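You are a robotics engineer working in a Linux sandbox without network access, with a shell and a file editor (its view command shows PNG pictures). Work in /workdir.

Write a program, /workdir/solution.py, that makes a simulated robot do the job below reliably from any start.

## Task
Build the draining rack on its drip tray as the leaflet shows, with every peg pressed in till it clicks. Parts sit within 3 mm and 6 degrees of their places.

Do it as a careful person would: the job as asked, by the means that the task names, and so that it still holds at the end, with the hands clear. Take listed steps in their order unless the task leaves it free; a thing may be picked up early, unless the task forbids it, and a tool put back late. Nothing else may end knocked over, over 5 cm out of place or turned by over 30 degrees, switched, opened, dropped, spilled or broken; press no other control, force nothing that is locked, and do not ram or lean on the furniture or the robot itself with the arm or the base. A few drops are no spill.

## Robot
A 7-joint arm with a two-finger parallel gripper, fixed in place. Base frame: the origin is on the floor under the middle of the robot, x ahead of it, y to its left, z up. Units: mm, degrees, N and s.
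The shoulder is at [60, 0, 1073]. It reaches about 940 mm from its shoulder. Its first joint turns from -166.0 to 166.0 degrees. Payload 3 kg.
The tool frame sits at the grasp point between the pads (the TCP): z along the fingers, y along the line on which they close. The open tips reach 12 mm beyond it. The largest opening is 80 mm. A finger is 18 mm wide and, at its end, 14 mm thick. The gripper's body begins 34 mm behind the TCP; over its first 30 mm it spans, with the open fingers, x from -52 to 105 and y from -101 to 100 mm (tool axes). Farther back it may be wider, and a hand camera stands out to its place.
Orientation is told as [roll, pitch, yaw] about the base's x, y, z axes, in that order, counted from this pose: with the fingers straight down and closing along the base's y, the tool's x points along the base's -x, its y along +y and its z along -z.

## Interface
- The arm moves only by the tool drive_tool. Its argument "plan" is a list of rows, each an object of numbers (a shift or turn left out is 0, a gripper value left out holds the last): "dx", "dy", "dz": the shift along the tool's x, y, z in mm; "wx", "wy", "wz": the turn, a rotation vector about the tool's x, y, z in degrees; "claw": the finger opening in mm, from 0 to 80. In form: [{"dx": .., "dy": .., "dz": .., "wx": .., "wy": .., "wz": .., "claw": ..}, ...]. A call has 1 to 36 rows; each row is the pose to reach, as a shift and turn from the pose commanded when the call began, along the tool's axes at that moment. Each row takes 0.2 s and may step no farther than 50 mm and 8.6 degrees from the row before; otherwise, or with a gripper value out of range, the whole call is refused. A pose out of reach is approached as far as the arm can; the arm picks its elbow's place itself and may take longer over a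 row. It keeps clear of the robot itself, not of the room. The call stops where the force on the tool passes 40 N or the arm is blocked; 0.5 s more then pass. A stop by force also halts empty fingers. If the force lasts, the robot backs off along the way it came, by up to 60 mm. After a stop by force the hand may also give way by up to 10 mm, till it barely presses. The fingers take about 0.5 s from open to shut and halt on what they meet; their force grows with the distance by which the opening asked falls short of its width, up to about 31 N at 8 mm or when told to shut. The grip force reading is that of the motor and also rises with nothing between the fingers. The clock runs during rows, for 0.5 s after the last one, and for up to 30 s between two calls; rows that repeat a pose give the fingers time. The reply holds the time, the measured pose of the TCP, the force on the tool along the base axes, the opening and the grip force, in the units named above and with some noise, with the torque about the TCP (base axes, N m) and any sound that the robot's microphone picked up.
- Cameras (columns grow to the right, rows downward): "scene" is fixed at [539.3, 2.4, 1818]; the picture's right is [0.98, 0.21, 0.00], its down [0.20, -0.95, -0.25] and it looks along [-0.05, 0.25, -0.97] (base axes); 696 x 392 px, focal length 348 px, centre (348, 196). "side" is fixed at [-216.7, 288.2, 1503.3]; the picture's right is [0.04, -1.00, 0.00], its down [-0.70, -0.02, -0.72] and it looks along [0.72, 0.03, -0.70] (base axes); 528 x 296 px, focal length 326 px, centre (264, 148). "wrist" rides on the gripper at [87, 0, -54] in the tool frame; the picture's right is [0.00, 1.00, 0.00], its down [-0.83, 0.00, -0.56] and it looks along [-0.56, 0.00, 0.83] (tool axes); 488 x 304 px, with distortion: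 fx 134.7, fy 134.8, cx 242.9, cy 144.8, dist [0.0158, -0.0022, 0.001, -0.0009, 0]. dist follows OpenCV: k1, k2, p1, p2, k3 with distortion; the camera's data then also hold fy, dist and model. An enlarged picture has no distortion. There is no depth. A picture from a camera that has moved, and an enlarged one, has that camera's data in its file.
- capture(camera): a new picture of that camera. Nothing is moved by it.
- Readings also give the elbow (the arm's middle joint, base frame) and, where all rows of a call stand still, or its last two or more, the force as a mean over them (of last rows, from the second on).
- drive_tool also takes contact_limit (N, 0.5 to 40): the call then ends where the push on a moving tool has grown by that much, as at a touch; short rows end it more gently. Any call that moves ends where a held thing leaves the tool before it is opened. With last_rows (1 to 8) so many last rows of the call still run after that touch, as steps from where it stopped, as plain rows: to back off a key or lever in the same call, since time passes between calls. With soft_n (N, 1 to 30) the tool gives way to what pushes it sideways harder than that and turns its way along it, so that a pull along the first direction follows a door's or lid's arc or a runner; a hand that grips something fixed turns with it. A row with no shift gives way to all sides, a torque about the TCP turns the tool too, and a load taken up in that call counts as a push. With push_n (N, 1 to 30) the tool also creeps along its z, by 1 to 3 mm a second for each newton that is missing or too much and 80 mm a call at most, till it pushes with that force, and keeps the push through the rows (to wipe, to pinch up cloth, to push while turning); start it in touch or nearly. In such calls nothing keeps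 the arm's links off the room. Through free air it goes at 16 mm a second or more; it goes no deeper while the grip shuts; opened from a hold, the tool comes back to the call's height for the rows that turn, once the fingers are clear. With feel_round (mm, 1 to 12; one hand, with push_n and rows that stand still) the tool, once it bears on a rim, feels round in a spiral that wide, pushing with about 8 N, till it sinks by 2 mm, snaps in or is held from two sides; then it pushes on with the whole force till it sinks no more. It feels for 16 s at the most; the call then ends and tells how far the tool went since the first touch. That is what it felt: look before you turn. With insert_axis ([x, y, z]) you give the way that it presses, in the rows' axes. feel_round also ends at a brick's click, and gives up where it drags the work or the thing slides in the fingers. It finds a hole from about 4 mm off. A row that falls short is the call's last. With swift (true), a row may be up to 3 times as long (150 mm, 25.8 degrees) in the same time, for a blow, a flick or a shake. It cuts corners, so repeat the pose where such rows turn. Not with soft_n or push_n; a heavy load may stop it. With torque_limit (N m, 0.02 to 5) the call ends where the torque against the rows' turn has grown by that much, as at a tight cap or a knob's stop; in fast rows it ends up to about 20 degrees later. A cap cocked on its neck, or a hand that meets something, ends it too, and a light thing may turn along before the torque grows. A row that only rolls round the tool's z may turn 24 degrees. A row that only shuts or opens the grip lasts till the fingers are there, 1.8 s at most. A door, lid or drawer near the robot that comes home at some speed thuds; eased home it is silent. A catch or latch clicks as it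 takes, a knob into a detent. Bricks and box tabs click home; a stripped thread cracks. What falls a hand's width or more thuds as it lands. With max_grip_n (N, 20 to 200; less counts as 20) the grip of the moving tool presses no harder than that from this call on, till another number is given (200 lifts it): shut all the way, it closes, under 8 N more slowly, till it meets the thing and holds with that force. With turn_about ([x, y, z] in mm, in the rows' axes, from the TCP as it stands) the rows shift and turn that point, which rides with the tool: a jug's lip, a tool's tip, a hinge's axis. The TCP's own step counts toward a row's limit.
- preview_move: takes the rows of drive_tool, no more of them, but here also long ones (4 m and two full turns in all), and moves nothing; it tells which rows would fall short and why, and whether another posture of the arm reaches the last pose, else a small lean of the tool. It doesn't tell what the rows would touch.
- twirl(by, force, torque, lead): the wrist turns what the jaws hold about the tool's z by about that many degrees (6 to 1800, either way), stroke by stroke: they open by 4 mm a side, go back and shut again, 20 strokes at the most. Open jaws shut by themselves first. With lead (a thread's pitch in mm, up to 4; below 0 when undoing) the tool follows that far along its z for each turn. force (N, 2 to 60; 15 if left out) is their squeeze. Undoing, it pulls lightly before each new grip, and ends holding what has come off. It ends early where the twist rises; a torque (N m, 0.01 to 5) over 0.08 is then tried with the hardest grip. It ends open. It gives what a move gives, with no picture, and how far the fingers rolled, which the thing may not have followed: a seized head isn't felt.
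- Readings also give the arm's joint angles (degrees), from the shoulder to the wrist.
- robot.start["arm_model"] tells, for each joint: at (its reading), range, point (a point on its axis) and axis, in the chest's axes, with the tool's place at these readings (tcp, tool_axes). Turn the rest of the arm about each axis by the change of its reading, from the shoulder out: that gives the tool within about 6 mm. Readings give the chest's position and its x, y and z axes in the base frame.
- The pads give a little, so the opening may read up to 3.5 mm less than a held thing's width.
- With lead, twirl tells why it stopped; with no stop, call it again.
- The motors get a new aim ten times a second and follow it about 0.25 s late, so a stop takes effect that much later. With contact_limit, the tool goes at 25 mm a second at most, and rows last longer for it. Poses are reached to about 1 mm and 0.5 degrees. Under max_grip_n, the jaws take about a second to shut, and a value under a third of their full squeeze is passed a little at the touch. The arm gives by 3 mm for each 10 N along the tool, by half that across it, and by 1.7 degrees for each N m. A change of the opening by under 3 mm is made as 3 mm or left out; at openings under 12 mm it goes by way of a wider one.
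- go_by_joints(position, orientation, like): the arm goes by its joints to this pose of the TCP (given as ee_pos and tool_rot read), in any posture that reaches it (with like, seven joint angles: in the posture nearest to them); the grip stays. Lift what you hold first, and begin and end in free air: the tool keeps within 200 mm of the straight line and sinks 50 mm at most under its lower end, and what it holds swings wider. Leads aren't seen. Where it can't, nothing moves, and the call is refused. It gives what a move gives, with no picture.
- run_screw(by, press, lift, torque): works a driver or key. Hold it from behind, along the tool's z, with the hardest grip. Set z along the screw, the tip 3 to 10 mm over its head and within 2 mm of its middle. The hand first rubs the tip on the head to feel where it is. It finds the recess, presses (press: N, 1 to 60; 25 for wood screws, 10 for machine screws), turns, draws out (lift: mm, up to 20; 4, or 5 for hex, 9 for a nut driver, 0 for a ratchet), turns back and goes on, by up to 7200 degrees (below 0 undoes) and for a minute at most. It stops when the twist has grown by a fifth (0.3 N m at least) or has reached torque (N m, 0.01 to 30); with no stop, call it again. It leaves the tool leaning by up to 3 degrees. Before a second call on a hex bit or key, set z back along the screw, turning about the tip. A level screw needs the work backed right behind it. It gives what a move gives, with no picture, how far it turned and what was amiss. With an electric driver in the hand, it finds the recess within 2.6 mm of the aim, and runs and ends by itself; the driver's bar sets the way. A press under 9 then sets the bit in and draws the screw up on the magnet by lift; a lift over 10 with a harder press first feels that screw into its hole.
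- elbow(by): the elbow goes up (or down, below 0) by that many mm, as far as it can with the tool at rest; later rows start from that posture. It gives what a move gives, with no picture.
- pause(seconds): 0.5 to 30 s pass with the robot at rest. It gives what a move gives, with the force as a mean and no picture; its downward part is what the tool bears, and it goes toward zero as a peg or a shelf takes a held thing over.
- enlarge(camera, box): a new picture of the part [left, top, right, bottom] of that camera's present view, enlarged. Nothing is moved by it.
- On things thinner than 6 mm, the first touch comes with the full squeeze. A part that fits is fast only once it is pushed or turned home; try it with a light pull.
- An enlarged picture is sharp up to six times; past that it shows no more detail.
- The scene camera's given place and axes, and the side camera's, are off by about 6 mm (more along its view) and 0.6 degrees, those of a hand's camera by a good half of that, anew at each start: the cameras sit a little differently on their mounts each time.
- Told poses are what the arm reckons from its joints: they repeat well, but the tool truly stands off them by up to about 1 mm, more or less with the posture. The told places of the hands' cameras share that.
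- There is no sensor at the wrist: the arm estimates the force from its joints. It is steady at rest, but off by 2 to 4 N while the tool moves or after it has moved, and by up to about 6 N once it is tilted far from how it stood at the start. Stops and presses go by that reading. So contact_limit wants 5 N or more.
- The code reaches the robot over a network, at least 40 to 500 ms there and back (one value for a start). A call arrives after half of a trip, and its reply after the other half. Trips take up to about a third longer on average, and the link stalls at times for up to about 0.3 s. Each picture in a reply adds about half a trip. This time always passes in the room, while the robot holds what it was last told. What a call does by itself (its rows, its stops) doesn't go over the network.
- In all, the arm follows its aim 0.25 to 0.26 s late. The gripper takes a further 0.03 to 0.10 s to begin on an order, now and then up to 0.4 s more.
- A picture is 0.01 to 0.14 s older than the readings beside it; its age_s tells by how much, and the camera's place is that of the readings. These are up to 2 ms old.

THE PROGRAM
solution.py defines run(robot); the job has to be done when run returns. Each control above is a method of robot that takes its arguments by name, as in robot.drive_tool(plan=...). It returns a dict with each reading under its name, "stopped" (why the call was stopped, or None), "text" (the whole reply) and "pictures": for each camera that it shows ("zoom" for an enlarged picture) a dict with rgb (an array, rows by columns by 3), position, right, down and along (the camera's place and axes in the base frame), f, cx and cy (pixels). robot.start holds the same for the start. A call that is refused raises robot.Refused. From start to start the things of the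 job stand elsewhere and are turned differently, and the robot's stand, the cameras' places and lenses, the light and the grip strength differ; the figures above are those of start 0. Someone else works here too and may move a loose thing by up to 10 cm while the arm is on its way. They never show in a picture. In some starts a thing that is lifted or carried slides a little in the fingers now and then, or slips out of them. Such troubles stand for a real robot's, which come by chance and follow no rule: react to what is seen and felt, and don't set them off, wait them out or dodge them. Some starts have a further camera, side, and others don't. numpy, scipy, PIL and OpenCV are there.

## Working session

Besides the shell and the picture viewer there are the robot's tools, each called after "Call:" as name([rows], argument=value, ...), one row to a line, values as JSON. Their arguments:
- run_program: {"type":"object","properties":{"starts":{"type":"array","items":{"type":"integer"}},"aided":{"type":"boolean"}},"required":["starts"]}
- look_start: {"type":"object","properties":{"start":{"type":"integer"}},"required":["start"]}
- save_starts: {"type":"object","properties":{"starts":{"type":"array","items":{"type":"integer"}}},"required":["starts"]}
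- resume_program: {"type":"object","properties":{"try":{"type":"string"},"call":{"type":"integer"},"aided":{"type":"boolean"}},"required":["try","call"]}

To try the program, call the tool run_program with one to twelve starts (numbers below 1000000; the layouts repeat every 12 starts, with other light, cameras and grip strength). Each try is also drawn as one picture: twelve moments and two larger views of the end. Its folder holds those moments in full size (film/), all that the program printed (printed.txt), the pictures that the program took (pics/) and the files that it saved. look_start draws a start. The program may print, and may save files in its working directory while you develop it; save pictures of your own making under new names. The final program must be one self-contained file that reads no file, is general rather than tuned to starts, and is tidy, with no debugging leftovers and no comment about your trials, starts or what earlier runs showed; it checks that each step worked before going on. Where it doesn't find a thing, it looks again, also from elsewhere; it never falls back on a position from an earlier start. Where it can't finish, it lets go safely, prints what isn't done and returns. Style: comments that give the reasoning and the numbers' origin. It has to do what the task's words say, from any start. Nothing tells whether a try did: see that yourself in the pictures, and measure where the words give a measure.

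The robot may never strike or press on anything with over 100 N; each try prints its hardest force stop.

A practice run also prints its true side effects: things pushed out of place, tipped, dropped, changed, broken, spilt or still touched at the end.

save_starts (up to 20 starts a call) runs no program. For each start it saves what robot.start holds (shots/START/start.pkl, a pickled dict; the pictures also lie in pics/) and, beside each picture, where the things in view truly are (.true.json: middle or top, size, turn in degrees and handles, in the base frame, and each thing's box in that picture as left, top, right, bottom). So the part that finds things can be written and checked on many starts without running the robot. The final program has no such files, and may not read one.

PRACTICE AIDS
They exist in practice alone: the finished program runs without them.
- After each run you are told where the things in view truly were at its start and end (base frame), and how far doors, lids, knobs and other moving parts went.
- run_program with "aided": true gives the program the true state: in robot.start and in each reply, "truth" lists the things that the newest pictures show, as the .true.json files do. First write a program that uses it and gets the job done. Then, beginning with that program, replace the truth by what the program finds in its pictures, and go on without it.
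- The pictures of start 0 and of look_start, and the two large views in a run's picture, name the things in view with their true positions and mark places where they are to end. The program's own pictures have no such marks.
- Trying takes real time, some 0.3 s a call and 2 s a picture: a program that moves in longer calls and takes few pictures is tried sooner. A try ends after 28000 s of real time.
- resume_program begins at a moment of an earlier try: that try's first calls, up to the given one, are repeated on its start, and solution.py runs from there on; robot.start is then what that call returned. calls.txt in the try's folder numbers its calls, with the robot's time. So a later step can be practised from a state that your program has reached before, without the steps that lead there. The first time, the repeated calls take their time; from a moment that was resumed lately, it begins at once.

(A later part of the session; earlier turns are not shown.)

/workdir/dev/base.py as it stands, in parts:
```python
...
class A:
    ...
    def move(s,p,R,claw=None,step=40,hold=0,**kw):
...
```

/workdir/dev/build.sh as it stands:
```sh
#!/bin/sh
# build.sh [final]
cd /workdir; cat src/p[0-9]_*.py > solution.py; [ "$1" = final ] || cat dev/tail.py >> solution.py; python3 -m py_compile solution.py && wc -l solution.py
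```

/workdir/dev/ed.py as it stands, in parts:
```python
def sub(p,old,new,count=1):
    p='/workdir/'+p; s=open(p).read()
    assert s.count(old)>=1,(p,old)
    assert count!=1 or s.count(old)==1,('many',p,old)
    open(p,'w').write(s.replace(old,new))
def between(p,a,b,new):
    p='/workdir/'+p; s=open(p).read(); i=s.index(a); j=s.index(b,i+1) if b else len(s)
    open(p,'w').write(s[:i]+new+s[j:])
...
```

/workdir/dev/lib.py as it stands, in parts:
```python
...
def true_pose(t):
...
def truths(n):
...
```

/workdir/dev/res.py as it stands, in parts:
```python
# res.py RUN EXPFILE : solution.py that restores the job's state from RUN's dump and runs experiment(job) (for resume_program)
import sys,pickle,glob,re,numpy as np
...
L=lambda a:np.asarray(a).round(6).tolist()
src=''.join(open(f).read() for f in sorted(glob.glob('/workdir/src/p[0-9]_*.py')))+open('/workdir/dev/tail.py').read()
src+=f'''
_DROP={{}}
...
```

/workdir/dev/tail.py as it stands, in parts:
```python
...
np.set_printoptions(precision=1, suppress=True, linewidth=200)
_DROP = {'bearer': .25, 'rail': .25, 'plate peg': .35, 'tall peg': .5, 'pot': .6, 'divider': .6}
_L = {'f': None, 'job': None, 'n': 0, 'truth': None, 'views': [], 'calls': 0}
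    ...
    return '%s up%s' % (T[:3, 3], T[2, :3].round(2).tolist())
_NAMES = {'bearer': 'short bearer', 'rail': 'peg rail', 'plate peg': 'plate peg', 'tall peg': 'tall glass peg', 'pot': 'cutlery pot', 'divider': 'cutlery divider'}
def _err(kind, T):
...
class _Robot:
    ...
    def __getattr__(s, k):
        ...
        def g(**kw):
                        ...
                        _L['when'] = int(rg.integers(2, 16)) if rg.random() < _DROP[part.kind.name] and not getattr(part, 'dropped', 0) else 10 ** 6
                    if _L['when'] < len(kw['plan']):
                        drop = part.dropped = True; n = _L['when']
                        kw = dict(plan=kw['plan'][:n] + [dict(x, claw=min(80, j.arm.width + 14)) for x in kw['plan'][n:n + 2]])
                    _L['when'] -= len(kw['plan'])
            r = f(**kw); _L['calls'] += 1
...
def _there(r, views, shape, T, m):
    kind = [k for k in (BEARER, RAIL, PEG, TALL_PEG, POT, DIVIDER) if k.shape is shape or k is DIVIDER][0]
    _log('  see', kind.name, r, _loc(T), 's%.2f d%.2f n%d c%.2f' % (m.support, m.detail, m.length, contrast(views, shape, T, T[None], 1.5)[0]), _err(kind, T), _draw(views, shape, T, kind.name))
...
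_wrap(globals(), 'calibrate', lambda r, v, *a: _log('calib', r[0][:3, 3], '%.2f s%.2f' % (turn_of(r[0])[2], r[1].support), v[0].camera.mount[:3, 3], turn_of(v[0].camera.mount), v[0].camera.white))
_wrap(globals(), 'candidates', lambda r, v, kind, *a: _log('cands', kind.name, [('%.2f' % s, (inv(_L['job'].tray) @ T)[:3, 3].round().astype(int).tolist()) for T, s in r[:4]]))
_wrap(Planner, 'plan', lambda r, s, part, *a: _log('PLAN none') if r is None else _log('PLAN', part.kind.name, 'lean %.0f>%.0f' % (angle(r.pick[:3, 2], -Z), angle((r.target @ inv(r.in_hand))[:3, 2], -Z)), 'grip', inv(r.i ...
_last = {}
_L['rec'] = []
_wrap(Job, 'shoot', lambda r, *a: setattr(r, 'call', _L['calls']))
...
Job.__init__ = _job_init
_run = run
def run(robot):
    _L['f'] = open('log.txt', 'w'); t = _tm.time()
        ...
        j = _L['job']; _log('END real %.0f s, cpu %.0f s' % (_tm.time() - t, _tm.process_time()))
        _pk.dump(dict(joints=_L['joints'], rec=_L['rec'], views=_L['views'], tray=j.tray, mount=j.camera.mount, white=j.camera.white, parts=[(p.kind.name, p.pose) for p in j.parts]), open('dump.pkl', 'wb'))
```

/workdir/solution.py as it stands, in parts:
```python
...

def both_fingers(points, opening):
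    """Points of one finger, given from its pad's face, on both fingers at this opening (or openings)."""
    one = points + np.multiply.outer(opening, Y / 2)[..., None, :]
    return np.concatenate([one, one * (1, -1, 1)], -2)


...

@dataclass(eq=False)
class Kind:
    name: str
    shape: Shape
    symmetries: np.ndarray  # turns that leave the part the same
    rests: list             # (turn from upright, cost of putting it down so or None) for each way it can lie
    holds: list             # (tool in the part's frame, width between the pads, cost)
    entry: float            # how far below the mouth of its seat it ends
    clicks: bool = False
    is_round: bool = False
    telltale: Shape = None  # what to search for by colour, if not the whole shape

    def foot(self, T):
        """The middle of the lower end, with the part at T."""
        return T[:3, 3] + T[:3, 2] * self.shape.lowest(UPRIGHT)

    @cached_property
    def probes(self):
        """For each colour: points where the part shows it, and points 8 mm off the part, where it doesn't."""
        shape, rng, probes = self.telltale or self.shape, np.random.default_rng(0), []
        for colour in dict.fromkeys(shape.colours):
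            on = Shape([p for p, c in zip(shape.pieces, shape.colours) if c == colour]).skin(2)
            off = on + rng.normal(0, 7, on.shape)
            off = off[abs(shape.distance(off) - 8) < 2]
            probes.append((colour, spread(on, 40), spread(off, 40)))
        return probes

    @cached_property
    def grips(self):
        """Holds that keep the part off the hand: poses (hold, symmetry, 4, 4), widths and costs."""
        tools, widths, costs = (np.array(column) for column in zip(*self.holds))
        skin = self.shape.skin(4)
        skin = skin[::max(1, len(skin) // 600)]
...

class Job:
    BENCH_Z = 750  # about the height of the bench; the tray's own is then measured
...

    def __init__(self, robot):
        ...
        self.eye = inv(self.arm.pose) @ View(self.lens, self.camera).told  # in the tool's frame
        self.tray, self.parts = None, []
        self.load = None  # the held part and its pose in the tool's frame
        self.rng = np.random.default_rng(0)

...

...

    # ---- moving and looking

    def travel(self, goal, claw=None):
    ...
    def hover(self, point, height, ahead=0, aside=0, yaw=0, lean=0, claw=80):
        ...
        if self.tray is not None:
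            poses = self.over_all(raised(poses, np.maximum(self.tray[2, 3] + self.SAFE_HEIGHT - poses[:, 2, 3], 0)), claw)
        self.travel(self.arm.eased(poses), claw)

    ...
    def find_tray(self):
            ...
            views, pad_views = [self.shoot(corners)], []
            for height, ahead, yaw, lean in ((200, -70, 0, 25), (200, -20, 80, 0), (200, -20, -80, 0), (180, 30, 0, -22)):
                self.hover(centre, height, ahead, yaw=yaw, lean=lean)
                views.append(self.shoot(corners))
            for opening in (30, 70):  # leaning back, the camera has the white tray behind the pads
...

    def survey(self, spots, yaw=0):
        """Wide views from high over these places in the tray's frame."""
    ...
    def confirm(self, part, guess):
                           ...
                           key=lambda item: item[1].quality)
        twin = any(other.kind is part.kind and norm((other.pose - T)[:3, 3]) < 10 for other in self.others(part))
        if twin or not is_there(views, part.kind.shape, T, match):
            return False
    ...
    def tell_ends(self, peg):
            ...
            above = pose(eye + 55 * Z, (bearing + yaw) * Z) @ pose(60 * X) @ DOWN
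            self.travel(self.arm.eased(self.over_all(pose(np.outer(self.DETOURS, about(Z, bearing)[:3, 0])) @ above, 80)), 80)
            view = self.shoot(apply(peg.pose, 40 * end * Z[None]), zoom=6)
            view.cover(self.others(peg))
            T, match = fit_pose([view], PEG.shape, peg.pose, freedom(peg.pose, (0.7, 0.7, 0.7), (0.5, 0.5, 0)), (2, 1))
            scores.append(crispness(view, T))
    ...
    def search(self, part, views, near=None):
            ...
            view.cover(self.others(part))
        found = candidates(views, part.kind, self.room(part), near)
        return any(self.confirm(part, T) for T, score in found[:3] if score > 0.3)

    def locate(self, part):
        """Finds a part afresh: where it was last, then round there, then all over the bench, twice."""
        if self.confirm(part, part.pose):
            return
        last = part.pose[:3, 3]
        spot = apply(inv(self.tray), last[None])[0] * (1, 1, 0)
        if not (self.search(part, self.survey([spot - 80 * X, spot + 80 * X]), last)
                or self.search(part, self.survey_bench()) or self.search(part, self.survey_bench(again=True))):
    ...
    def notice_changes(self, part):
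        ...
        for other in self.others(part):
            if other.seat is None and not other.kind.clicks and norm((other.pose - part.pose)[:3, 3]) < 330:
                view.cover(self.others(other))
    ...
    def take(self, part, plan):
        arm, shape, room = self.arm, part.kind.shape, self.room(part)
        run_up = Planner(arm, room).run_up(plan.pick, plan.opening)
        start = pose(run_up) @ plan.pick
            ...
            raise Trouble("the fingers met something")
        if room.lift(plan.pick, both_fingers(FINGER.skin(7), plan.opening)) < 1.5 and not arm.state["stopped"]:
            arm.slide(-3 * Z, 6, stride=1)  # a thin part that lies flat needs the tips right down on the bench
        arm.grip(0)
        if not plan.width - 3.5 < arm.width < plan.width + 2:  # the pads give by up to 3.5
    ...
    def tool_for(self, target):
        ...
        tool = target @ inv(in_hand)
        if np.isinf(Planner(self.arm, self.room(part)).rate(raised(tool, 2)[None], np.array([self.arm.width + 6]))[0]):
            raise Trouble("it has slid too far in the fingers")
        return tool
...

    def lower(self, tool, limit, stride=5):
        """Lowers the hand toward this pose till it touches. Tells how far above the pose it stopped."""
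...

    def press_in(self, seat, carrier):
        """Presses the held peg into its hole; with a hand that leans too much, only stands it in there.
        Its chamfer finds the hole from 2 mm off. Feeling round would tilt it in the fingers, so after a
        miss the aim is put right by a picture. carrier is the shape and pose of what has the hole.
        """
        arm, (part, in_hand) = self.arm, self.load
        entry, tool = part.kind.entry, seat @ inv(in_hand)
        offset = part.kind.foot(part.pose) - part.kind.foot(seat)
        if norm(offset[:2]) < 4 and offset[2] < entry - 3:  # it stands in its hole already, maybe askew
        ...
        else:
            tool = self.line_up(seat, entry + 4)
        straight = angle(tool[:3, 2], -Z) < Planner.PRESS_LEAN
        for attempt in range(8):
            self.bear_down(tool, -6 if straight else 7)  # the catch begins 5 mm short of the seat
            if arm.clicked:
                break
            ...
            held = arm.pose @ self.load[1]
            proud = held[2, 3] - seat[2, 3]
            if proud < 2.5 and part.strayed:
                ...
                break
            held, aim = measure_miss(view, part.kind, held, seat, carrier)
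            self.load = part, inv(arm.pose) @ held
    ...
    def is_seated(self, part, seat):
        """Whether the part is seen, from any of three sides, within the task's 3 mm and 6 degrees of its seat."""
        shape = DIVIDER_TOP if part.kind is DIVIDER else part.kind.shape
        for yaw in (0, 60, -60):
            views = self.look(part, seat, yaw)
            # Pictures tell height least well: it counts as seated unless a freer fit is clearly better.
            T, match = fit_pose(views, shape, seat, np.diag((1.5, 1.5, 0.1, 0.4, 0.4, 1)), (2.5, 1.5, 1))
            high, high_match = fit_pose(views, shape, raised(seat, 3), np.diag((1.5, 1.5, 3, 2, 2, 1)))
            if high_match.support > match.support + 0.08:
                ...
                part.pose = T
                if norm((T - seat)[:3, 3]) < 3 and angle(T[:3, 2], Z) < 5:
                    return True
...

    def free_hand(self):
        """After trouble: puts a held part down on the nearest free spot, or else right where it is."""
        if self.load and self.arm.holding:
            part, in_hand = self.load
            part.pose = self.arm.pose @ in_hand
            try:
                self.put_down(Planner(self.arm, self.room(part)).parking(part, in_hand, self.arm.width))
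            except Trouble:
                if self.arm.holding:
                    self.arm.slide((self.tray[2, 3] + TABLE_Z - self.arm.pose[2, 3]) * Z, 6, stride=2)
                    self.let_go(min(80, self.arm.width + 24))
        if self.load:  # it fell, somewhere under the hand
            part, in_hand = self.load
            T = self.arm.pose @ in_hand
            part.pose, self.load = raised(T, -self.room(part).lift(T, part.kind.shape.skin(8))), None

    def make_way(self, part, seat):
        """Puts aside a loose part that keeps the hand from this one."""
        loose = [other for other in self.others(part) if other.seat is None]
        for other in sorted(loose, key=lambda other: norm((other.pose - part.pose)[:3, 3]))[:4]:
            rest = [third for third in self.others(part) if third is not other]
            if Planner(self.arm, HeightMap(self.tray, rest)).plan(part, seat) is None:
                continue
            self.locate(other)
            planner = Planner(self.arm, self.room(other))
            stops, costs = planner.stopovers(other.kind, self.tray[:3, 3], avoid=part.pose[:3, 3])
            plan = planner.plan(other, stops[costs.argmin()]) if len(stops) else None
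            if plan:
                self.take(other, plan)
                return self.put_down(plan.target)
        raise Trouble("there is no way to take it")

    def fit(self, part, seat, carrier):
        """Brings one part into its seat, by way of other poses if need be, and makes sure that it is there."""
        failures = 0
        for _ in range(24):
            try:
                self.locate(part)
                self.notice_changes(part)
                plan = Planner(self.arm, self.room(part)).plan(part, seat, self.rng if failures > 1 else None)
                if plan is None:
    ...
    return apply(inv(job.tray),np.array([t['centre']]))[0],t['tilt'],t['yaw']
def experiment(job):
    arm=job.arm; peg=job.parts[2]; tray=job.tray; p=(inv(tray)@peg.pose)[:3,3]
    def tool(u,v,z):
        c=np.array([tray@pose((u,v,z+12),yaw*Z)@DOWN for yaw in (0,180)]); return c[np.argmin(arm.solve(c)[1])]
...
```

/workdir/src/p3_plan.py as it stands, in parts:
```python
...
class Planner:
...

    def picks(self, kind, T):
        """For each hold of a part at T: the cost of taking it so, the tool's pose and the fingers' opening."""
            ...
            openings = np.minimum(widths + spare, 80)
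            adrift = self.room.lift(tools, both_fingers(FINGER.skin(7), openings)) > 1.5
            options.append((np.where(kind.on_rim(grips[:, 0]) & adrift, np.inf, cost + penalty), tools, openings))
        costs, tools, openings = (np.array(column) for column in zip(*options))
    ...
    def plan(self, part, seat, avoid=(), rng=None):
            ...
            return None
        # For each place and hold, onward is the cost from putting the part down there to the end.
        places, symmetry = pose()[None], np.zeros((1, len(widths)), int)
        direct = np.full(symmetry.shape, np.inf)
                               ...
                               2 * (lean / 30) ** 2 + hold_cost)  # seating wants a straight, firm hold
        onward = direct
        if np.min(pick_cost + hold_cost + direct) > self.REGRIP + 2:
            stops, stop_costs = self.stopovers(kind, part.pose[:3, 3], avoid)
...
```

```bash
cd /workdir/dev; python3 - <<'E'
from ed import *
sub(P,'''            adrift = self.room.lift(tools, both_fingers(FINGER.skin(7), openings)) > 1.5
            options.append((np.where(kind.on_rim(grips[:, 0]) & adrift, np.inf, cost + penalty), tools, openings))''',
'''            cost[kind.on_rim(grips[:, 0]) & ~self.rests_on_tips(tools, openings)] = np.inf
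            options.append((cost + penalty, tools, openings))''')
sub(P,'''    def picks(self, kind, T):''','''    def rests_on_tips(self, tools, openings):
        return self.room.lift(tools, both_fingers(FINGER_TIP, openings)) < 1.5

    def picks(self, kind, T):''')
sub(G,'''

def both_fingers''','''FINGER_TIP = block((-9, 0, 9), range(0, 15, 2), (12,))


def both_fingers''')
sub(P,'''        # For each place and hold, onward is the cost from putting the part down there to the end.
''','')
sub(P,'''        onward = direct
''','''        onward = direct  # for each place and hold: the cost from putting the part down there to the end
''')
between(J,'@dataclass(eq=False)\nclass Part','class Job:','''@dataclass(eq=False)
class Part:
    kind: Kind
    pose: np.ndarray
    seated: bool = False
    strayed: bool = False  # it fell or was moved, so a peg may have changed ends
    blocked: bool = False  # the hand found no way to it


@dataclass(eq=False)
class Seat:
    kind: Kind
    offset: np.ndarray  # the part's pose there, from the one part that carries it, else from the tray
    on: tuple = ()      # the seats of the parts that carry it
    part: Part = None   # known once it has been in there

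    @property
    def filled(self):
        return self.part is not None and self.part.seated


def leaflet():
    """The seats in the order of the leaflet's steps; of the rails the one by the ring gets its pegs first."""
    bearers = [Seat(BEARER, pose((u, 0, 13), 90 * Z)) for u in (SEAT_U, -SEAT_U)]
    rails = [Seat(RAIL, pose((0, v, 25)), tuple(bearers)) for v in (NOTCH_V, -NOTCH_V)]
    pegs = [Seat(PEG, pose((u, 0, PEG_IN_RAIL)), (rail,)) for rail in rails for u in HOLES]
    pot = Seat(POT, pose((*RING, 45)))
    tall_pegs = [Seat(TALL_PEG, pose((*socket, 65))) for socket in SOCKETS]
    return [*bearers, *rails, *pegs, pot, Seat(DIVIDER, pose(13 * Z), (pot,)), *tall_pegs]


''')
sub(J,'''        self.tray, self.parts = None, []
        self.load = None  # the held part and its pose in the tool's frame
''','''        self.tray, self.parts, self.seats = None, [], leaflet()
        self.load = None      # the held part and its pose in the tool's frame
        self.jostled = False  # whether the loose tray may have been pushed since it was last measured
''')
sub(J,'''    # ---- moving and looking
''','''    def on_tray(self, part):
        return HeightMap.within(*(inv(self.tray) @ part.pose)[:2, 3], TRAY_AREA, 10)

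    def carrier(self, seat):
        """The shape and the measured pose, made level, of what a seat is reckoned from."""
        if len(seat.on) != 1:
            return FITTINGS, self.tray
        T = seat.on[0].part.pose
        return seat.on[0].kind.shape, pose(T[:3, 3], turn_of(T)[2] * Z)

    def target(self, seat):
        return self.carrier(seat)[1] @ seat.offset

    # ---- moving and looking
''')
sub(J,'''            poses = self.over_all(raised(poses, np.maximum(self.tray[2, 3] + self.SAFE_HEIGHT - poses[:, 2, 3], 0)), claw)
''','''            short = self.tray[2, 3] + self.SAFE_HEIGHT - poses[:, 2, 3]
            poses = self.over_all(raised(poses, np.maximum(short, 0)), claw)
''')
sub(J,'''            for height, ahead, yaw, lean in ((200, -70, 0, 25), (200, -20, 80, 0), (200, -20, -80, 0), (180, 30, 0, -22)):
''','''            for height, ahead, yaw, lean in ((200, -70, 0, 25), (200, -20, 80, 0), (200, -20, -80, 0),
                                             (180, 30, 0, -22)):
''')
sub(J,'''    def survey(self, spots, yaw=0):''','''    def track_tray(self):
        """Measures the tray anew if it may have been pushed. What sits on it has gone along."""
        if not self.jostled:
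            return
        corners, views = apply(self.tray, np.vstack(FITTINGS.pieces)), []
        for aside in (-50, 50):
            self.hover(corners.mean(0), 200, -20, aside)
            views.append(self.shoot(corners))
            views[-1].cover(self.parts)
        tray, match = fit_pose(views, FITTINGS, self.tray, np.diag((5.0, 5, 0.3, 0, 0, 2)), (10, 8, 6, 4, 2.5, 1.5))
        move, self.jostled = tray @ inv(self.tray), False
        # Two views are good to about 1 mm, so a smaller change is no news.
        if match.support > 0.6 and norm((apply(move, corners) - corners)[:, :2], axis=1).max() > 1.5:
            move[2, 3] = 0
            self.tray = move @ self.tray
            for part in self.parts:
                if part.seated:
                    part.pose = move @ part.pose

    def survey(self, spots, yaw=0):''')
sub(J,'''        twin = any(other.kind is part.kind and norm((other.pose - T)[:3, 3]) < 10 for other in self.others(part))
        if twin or not''','''        taken = any(other.kind.shape.distance(apply(inv(other.pose), T[None, :3, 3]))[0] < 2
                    for other in self.others(part) if other.kind is not POT)  # by a part that is known already
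        if taken or not''')
sub(J,'''            self.travel(self.arm.eased(self.over_all(pose(np.outer(self.DETOURS, about(Z, bearing)[:3, 0])) @ above, 80)), 80)
''','''            detours = pose(np.outer(self.DETOURS, about(Z, bearing)[:3, 0]))
            self.travel(self.arm.eased(self.over_all(detours @ above, 80)), 80)
''')
sub(J,'''            T, match = fit_pose([view], PEG.shape''','''            T, _ = fit_pose([view], PEG.shape''')
between(J,'        found = candidates(views','    def locate','''        found = candidates(views, part.kind, self.room(part), near)
        if part.kind.clicks:  # a peg may also have rolled close beside or under another part
            found += candidates(views, part.kind, HeightMap(self.tray, []), near)
        likeliest = []
        for T, score in sorted(found, key=lambda item: -item[1]):
            if score > 0.3 and all(norm((T - other)[:3, 3]) > 15 for other in likeliest):
                likeliest.append(T)
        return any(self.confirm(part, T) for T in likeliest[:3])

''')
sub(J,'''            if other.seat is None and not other.kind.clicks and norm((other.pose - part.pose)[:3, 3]) < 330:''',
'''            if not other.seated and not other.kind.clicks and norm((other.pose - part.pose)[:3, 3]) < 330:''')
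sub(J,'''        arm, shape, room = self.arm, part.kind.shape, self.room(part)
        run_up = Planner(arm, room).run_up(plan.pick, plan.opening)''','''        arm, shape, planner = self.arm, part.kind.shape, Planner(self.arm, self.room(part))
        run_up = planner.run_up(plan.pick, plan.opening)''')
between(J,'        if room.lift(plan.pick, both','        arm.grip(0)','''        if planner.rests_on_tips(plan.pick, plan.opening):
            # A thin part that lies flat needs the tips right down; about 4 N keep them from riding up on it.
            if arm.state["stopped"] or arm.slide(-3 * Z, 6, stride=1):
                arm.slide(-1.2 * Z)
        self.jostled |= self.on_tray(part)
''')
sub(J,'''        if np.isinf(Planner(self.arm, self.room(part)).rate(raised(tool, 2)[None], np.array([self.arm.width + 6]))[0]):
''','''        cost = Planner(self.arm, self.room(part)).rate(raised(tool, 2)[None], np.array([self.arm.width + 6]))
        if np.isinf(cost[0]):
''')
between(J,'    def lower(self, tool','    def press_in','''    def shove(self, part, start, shift):
        """Pushes a lying peg along with the shut fingers."""
        arm = self.arm
        self.travel(raised(start, 35), 0)
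        arm.settle(raised(start, 25))
        if arm.slide(-25 * Z, 8, stride=5):
            raise Trouble("the fingers met something")
        self.jostled = True
        before = arm.pose
        arm.slide(shift, 10, stride=8)
        part.pose = pose((arm.pose - before)[:3, 3] - 4 * shift / norm(shift)) @ part.pose
        arm.slide(-3 * shift / norm(shift))

    def bear_down(self, tool, short, force):
        """Steps down till there is a click, a push of this force, or the tool is so far short of this pose.

        Steps of 2.5 mm add 8 N at most. They push straighter than push_n does, and unlike a stop at a
        touch, after which the hand gives way, they tell the true depth. Gives the height left over.
        """
        arm = self.arm
        for _ in range(24):
            if arm.clicked or arm.pose[2, 3] - tool[2, 3] < short or arm.push > force:
                break
            arm.slide(-2.5 * Z)
        return arm.pose[2, 3] - tool[2, 3]

    def set_in(self, seat):
        """Lowers a part that fits loosely into its seat, feeling for the way in if it meets an edge."""
        arm, entry = self.arm, self.load[0].kind.entry
        for _ in range(3):
            tool = self.line_up(self.target(seat), entry + 7)
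            unloaded = arm.push
            arm.slide((tool[2, 3] - 4 - arm.aim[2, 3]) * Z, 8, stride=5)
            proud = self.bear_down(tool, 2, unloaded + 9)
            if proud > 4:  # edges are met 7 mm or more over the seat
                self.jostled = True
                arm.drive([pose()] * 5, push_n=10, feel_round=5, insert_axis=(-arm.pose[2, :3]).tolist())
                proud = self.bear_down(tool, 2, unloaded + 9)
            if proud <= 4:
                return self.let_go(min(80, arm.width + Planner.RELEASE))
            arm.slide(max(0, entry - 15 - proud) * Z)
        raise Trouble("it would not go in")

''')
sub(J,'    def press_in(self, seat, carrier):','    def press_in(self, seat):')
sub(J,'''put right by a picture. carrier is the shape and pose of what has the hole.
        """
        arm, (part, in_hand) = self.arm, self.load
        entry, tool = part.kind.entry, seat @ inv(in_hand)
        offset = part.kind.foot(part.pose) - part.kind.foot(seat)''','''put right by a picture. A peg that hangs on its chamfer pops in at about 10 N,
        its catch takes 15 N, and at about 23 N it slides in the fingers.
        """
        arm, (part, in_hand), target = self.arm, self.load, self.target(seat)
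        entry, tool = part.kind.entry, target @ inv(in_hand)
        offset = part.kind.foot(part.pose) - part.kind.foot(target)''')
sub(J,'''            tool = self.line_up(seat, entry + 4)
        straight''','''            tool = self.line_up(target, entry + 4)
        straight''')
sub(J,'''            self.bear_down(tool, -6 if straight else 7)  # the catch begins 5 mm short of the seat
''','''            unloaded = arm.push
            # The catch begins 5 mm short of the seat.
            if self.bear_down(tool, 7, unloaded + 15) < entry - 6 and straight:
                self.bear_down(tool, -6, unloaded + 24)
''')
sub(J,'''            proud = held[2, 3] - seat[2, 3]''','''            proud = held[2, 3] - target[2, 3]''')
sub(J,'''measure_miss(view, part.kind, held, seat, carrier)''','''measure_miss(view, part.kind, held, target, self.carrier(seat))''')
sub(J,'''        shape = DIVIDER_TOP if part.kind is DIVIDER else part.kind.shape
        for yaw in (0, 60, -60):
            views = self.look(part, seat, yaw)''','''        self.track_tray()
        shape, target = DIVIDER_TOP if part.kind is DIVIDER else part.kind.shape, self.target(seat)
        for yaw in (0, 60, -60):
            views = self.look(part, target, yaw)''')
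sub(J,'fit_pose(views, shape, seat, np.diag((1.5, 1.5, 0.1','fit_pose(views, shape, target, np.diag((1.5, 1.5, 0.1')
sub(J,'fit_pose(views, shape, raised(seat, 3)','fit_pose(views, shape, raised(target, 3)')
sub(J,'if norm((T - seat)[:3, 3]) < 3 and','if norm((T - target)[:3, 3]) < 3 and')
between(J,'    def free_hand(self):','def run(robot)','''    def free_hand(self):
        """After trouble: puts a held part down on the nearest free spot, or else right where it is."""
        arm = self.arm
        if arm.holding:
            part, in_hand = self.load
            part.pose = arm.pose @ in_hand
            with suppress(Trouble):
                self.put_down(Planner(arm, self.room(part)).parking(part, in_hand, arm.width))
        if arm.holding:
            with suppress(Trouble):
                arm.slide((self.tray[2, 3] + TABLE_Z - arm.pose[2, 3]) * Z, 6, stride=2)
                self.let_go(min(80, arm.width + 24))
        if self.load:  # it fell, somewhere under the hand
            part, in_hand = self.load
            T = arm.pose @ in_hand
            part.pose, self.load = raised(T, -self.room(part).lift(T, part.kind.shape.skin(8))), None

    # ---- the job

    def insert(self, part, seat):
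        """Puts the held part into its seat. Tells whether it is home, and not just stood there."""
        self.arm.clicked = False
        if part.kind.clicks:
            self.press_in(seat)
            if not self.arm.clicked:
                return False
            part.pose = self.target(seat)
        else:
            self.set_in(seat)
            if not self.is_seated(part, seat):
                raise Trouble("it is not seen in its place")
        seat.part, part.seated = part, True
        if part.kind is PEG:  # from now on it is a piece of its rail
            rail = seat.on[0].part
            rail.kind = RAILS[RAILS.index(rail.kind) + 1]
            self.parts.remove(part)
        return True

    def bring(self, part, seat=None, avoid=()):
        """Brings a part into its seat, or else aside, trying again after trouble. False: there is no way to."""
        failures = 0
        for _ in range(30):
            try:
                self.track_tray()
                self.locate(part)
                self.notice_changes(part)
                planner = Planner(self.arm, self.room(part))
                plan = planner.plan(part, seat and self.target(seat), avoid, self.rng if failures > 1 else None)
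                if plan is None:
                    stroke = planner.shove(part)
                    if stroke is None:
                        return False
                    self.shove(part, *stroke)
                    continue
                self.take(part, plan)
                part.seated = part.blocked = False
                if not plan.final:
                    self.put_down(plan.target)
                if seat is None or plan.final and self.insert(part, seat):
                    return True
            except Trouble as trouble:
                print(f"{part.kind.name}: {trouble}")
                self.free_hand()
                self.jostled |= self.on_tray(part)
                failures += 1
                if failures == 10:
                    break
        raise Trouble(f"a {part.kind.name} could not be brought to its place")

    def resting_on(self, part):
        """The parts that sit loosely on this one."""
        return [seat.part for seat in self.seats
                if seat.filled and not seat.kind.clicks and any(under.part is part for under in seat.on)]

    def obstacles(self, part, target):
        """As few parts as will do that have to go for this one to get to the target, the uppermost first."""
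        def feasible(gone):
            planner = Planner(self.arm, HeightMap(self.tray, [p for p in self.others(part) if p not in gone]))
            return planner.plan(part, target) is not None or planner.shove(part) is not None

        seated = [seat.part for seat in self.seats if seat.filled and not seat.kind.clicks]
        gone = seated + [other for other in self.others(part) if not other.seated]
        if not feasible(gone):
            raise Trouble(f"there is no way to take a {part.kind.name}")
        for other in list(gone):  # what is built already is the first to be let off
            rest = [third for third in gone if third is not other]
            far = min(norm((other.pose - T)[:2, 3]) for T in (part.pose, target)) > 400
            if not any(other in self.resting_on(third) for third in rest) and (far or feasible(rest)):
                gone = rest
        return gone[::-1]

    def make_way(self, part, seat):
        """Puts aside what keeps the hand from a part; if that was built already, then the part as well."""
        target = self.target(seat)
        obstacles = self.obstacles(part, target)
        dismantled = any(other.seated for other in obstacles)
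        for other in obstacles:
            if not self.resting_on(other):
                self.bring(other, avoid=(part.pose[:3, 3], target[:3, 3]))
        if dismantled:
            self.bring(part)

    def choose(self, seat):
        """The part for a seat. One that fell on the tray comes first, as every further peg hems it in more;
        then upright ones, which leaves room to turn the others over."""
        owned = [other.part for other in self.seats]
        free = [part for part in self.parts if part.kind is seat.kind and part not in owned]
        return seat.part or min(free, key=lambda part: (not self.on_tray(part), part.blocked, part.pose[2, 2] < 0.9))

    def fill_seats(self):
        """Always goes on with the first empty seat, so what had to come off again is put back in its turn."""
        for _ in range(3 * len(self.seats)):
            seat = next((seat for seat in self.seats if not seat.filled), None)
            if seat is None:
                return
            part = self.choose(seat)
            if self.resting_on(part):
                self.bring(self.resting_on(part)[-1])
            elif not self.bring(part, seat):
                part.blocked = True
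                if self.on_tray(part) or self.choose(seat).blocked:  # else its fellows go first, and make room
                    self.make_way(part, seat)

    def inspect(self):
        """Looks once more at the parts that only their weight holds in place. Tells whether all are there."""
        for seat in self.seats:
            if seat.filled and not seat.kind.clicks:
                seat.part.seated = self.is_seated(seat.part, seat)
        return all(seat.filled for seat in self.seats)

    def build(self):
        self.find_tray()
        self.find_parts()
        for _ in range(2):
            self.fill_seats()
            if self.inspect():
                return

    def withdraw(self):
        self.free_hand()
        if self.tray is not None:
            self.hover(self.tray[:3, 3], 300, ahead=-150)

    def report(self):
        empty = Counter(seat.kind.name for seat in self.seats if not seat.filled)
        if not empty:
            return "The rack is built, and every peg has clicked."
        return "Not in place: " + ", ".join(f"{count} x {name}" for name, count in empty.items())


''')
# ---- dev tail
T='dev/tail.py'
sub(T,"""                    if _L['when'] < len(kw['plan']):
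                        drop = part.dropped = True; n = _L['when']
                        kw = dict(plan=kw['plan'][:n] + [dict(x, claw=min(80, j.arm.width + 14)) for x in kw['plan'][n:n + 2]])
                    _L['when'] -= len(kw['plan'])""","""                    if _L['when'] < len(kw['plan']):
                        drop = part.dropped = True; n = _L['when']; _L['when'] = 10 ** 6
                        kw = dict(plan=kw['plan'][:n] + [dict(x, claw=min(80, j.arm.width + 14)) for x in (kw['plan'][n:] + kw['plan'][-1:] * 2)[:3]])
                    _L['when'] -= len(kw['plan'])""")
sub(T,"kind = [k for k in (BEARER, RAIL, PEG, TALL_PEG, POT, DIVIDER) if","kind = [k for k in (BEARER, *RAILS, PEG, TALL_PEG, POT, DIVIDER) if")
sub(T,"for T, s in r[:4]]","for T, s in sorted(r, key=lambda x: -x[1])[:4]]")
sub(T,"_last = {}\n","""_wrap(Planner, 'shove', lambda r, *a: r and _log('SHOVE', _loc(r[0]), r[1] @ _L['job'].tray[:3, :3]))
_wrap(Job, 'obstacles', lambda r, *a: _log('OBSTACLES', [(p.kind.name, _loc(p.pose)[:22]) for p in r]))
_tt = Job.track_tray
def _track(s):
    j, before = s.jostled, s.tray; _tt(s)
    if j: _log('  TRAY', (inv(before) @ s.tray)[:3, 3], _last['s'][-1:], _draw(_last['views'], FITTINGS, s.tray, 'tray'))
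Job.track_tray = _track
_last = {}
""")
sub(T,"parts=[(p.kind.name, p.pose) for p in j.parts])","parts=[(p.kind.name, p.pose) for p in j.parts], state=_state(j))")
sub(T,"_run = run\n","""_KINDS = [BEARER, *RAILS, PEG, TALL_PEG, POT, DIVIDER]
def _state(j):
    return dict(tray=j.tray.tolist(), parts=[(_KINDS.index(p.kind), p.pose.tolist(), p.seated, p.strayed) for p in j.parts],
                seats=[None if s.part is None else j.parts.index(s.part) if s.part in j.parts else -1 for s in j.seats]) if j.tray is not None else None
_br = Job.bring
def _bring(s, part, *a, **k):
    _L.setdefault('states', {})[_L['calls']] = _state(s); _log('BRING', part.kind.name, 'aside' if not a or a[0] is None else 'seat %d' % s.seats.index(a[0])); return _br(s, part, *a, **k)
Job.bring = _bring
_run = run
""")
sub(T,"state=_state(j))","states=_L.get('states'))")
s=open('res.py').read()
s=s[:s.index("src+=f'''")]+'''call=int(sys.argv[3]); S=D['states'][call]
src+=f"""
_DROP={sys.argv[4] if len(sys.argv)>4 else {}}
_STATE={S!r}
{open(sys.argv[2]).read()}
def _resumed(robot):
    robot.start={{**robot.start,**robot._r.pause(seconds=0.5),'pictures':robot._r.capture(camera='wrist')['pictures']}}
    job=Job(robot); job.tray=np.array(_STATE['tray']); job.camera.mount=np.array({L(D['mount'])}); job.camera.white=np.array({L(D['white'])})
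    job.parts=[Part(_KINDS[k],np.array(T),a,b) for k,T,a,b in _STATE['parts']]
    for s,i in zip(job.seats,_STATE['seats']): s.part=None if i is None else job.parts[i] if i>=0 else Part(PEG,None,True)
    experiment(job)
_run=_resumed
"""
open('/workdir/solution.py','w').write(src); compile(src,'s','exec')
'''
s=s.replace("# res.py RUN EXPFILE :","# res.py RUN EXPFILE CALL [DROP] (CALL = number of a BRING line in the log):")
open('res.py','w').write(s)
open('go_on.py','w').write('''def experiment(job):
    job.fill_seats(); job.inspect(); print(job.report())
''')
E
./build.sh; awk 'length>120{print FILENAME": "FNR}' ../src/*.py
cat > t_resc.py <<'E'
from lib import *
import sys
def mk(n,npegs):
    j=Job(FakeRobot(n)); j.tray=tr=true_tray(n); j.parts=pegs(tr)
    for t in truths(n):
        if t['name'] in('cutlery pot','cutlery divider'): j.parts.append(Part(KIND[t['name']],true_pose(t)))
    for s in j.seats[:4]:
        s.part=Part(s.kind,j.target(s),True); j.parts.append(s.part)
    for s in j.seats[4:4+npegs]:
        s.part=j.parts.pop(0); s.part.seated=True; r=s.on[0].part; r.kind=RAILS[RAILS.index(r.kind)+1]
    return j
cases=[('rim far',2,(37,91,6),0),('rim far',5,(0,91,6),0),('rim near',1,(0,-91,6),0),('middle',5,(0,10,6),0),('middle diag',3,(10,0,6),30),('groove',3,(305,-60,-1),90),('channel',3,(259,-40,-1),90),('channel',6,(232,0,-1),90),('bearer',2,(118,-10,6),90),('across',4,(294,-55,15),10),('ringside',4,(170,0,6),5)]
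for n in map(int,sys.argv[1:]):
  for name,k,p,yaw in cases:
    j=mk(n,k); peg=j.parts[0]; peg.pose=j.tray@pose(p,yaw*Z)@LYING; seat=j.seats[4+k]; t=time.time()
    pl=Planner(j.arm,j.room(peg)); plan=pl.plan(peg,j.target(seat))
    if plan: r='plan open %.0f grip %s'%(plan.opening,inv(plan.in_hand)[:3,3].round())
    else:
        s=pl.shove(peg)
        if s: r='shove %s'%(s[1]@j.tray[:3,:3]).round()
        else:
            try:
                o=j.obstacles(peg,j.target(seat)); r=str([(x.kind.name,*(inv(j.tray)@x.pose)[:2,3].round().astype(int).tolist()) for x in o])
                for x in o:
                    pp=Planner(j.arm,j.room(x)).plan(x,None,(peg.pose[:3,3],j.target(seat)[:3,3]))
                    if pp: x.pose=pp.target; r+=' >%s'%(inv(j.tray)@pp.target)[:3,3].round()
                    else: r+=' NONE'
            except Trouble as e: r=str(e)
    print(n,name,k,'%.0fs'%(time.time()-t),r,flush=True)
E
nproc; (python3 t_resc.py 2 > o1.txt 2>&1 & python3 t_resc.py 10 > o2.txt 2>&1; wait); cat o1.txt o2.txt
```

```text
2000 solution.py
2
2 rim far 2 2s plan open 20 grip [ 6. -6. 15.]
2 rim far 5 12s [('rail', 0, 42)] >[-240. -140.    6.]
2 rim near 1 1s plan open 20 grip [ 9.  0. 30.]
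2 middle 5 11s [('rail', 0, 42)] >[-240. -140.    6.]
2 middle diag 3 14s [('rail', 0, 42)] >[-225. -140.    6.]
2 groove 3 18s [('tall peg', 330, 95), ('tall peg', 280, 95), ('plate peg', 330, 40), ('plate peg', 280, 40), ('plate peg', 330, -15), ('plate peg', 280, -15)] >[-225. -140.   58.] >[-345. -155.   58.] >[ -75. -155.   33.] >[-225.  -20.   33.] >[-345.  -35.   33.] >[-150. -110.   33.]
2 channel 3 12s [('tall peg', 280, 95), ('plate peg', 280, 40), ('plate peg', 280, -15)] >[-225. -140.   58.] >[-345. -155.   33.] >[ -75. -155.   33.]
2 channel 6 1s plan open 36 grip [-14.   0. -12.]
2 bearer 2 19s [('rail', 0, -42), ('rail', 0, 42), ('bearer', 92, 0)] >[-225. -140.    6.] >[-240.   -5.    6.] >[   0. -155.    6.]
2 across 4 1s plan open 36 grip [ -7.   0. -30.]
2 ringside 4 1s plan open 22 grip [ -9.   0. -30.]
10 rim far 2 1s plan open 20 grip [ 6. -6. 15.]
10 rim far 5 12s [('rail', 0, 42)] >[-255.   40.    6.]
10 rim near 1 1s plan open 20 grip [ 7.  4. 30.]
10 middle 5 11s [('rail', 0, 42)] >[-255.   40.    6.]
10 middle diag 3 15s [('rail', 0, 42)] >[-240.   40.    6.]
10 groove 3 17s [('tall peg', 330, 95), ('tall peg', 280, 95), ('plate peg', 330, 40), ('plate peg', 280, 40), ('plate peg', 330, -15), ('plate peg', 280, -15)] >[-225.   40.   58.] >[-345.   -5.   58.] >[-225.  -80.   33.] >[-345. -140.   33.] >[465. 130.  33.] >[-300.   70.   33.]
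10 channel 3 12s [('tall peg', 280, 95), ('plate peg', 280, 40), ('plate peg', 280, -15)] >[-225.   40.   58.] >[-345.   -5.   33.] >[-255.  -80.   33.]
10 channel 6 1s plan open 36 grip [-14.   0. -12.]
10 bearer 2 19s [('rail', 0, -43), ('rail', 0, 42), ('bearer', 92, 0)] >[-240.   40.    6.] >[-345.  -35.    6.] >[ -90. -155.    6.]
10 across 4 1s plan open 36 grip [ -7.   0. -30.]
10 ringside 4 1s plan open 22 grip [ -9.   0. -30.]
```

```bash
cd /workdir/dev; python3 - <<'E'
from ed import *
sub(J,'for _ in range(3 * len(self.seats)):','for _ in range(len(self.seats) + 20):')
sub('dev/tail.py',"_DROP = {'bearer': .25, 'rail': .25, 'plate peg': .35, 'tall peg': .5, 'pot': .6, 'divider': .6}","_DROP = {'bearer': .1, 'rail': .1, 'plate peg': .4, 'tall peg': .5, 'pot': .5, 'divider': .5}")
E
./build.sh; cat odd.py
```

```text
2000 solution.py
import sys,re,glob
for d in sorted(sum([glob.glob('/workdir/runs/'+a) for a in sys.argv[1:]],[])):
    print('==',d.split('/')[-1]); plan=''
    for l in open(d+'/log.txt'):
        l=l.rstrip(); l=re.sub(r' +',' ',l)
        if 'PLAN' in l: plan=l
        show='DROP' in l or 'TROUBLE' in l or 'Traceback' in l or 'thud' in l or 'left the tool' in l or 'END real' in l or 'MISS' in l or 'END?' in l or 'PLAN none' in l
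        if ' hold d' in l:
            m=re.search(r'EXP\[(.*?)\] tilt (\d+)/(\d+)',l)
            e=re.search(r'ERR\[(.*?)\]',l)
            show='fits1 ' not in l or (m and (max(abs(float(x)) for x in m[1].split())>2.2 or abs(int(m[2])-int(m[3]))>1))
            if show: l=l+'  <'+' '.join(plan.split()[3:8])+'>'
        if show: print(re.sub(r"up\[.*",'',l)[:110] if 'TROUBLE' in l else l[:210])
```

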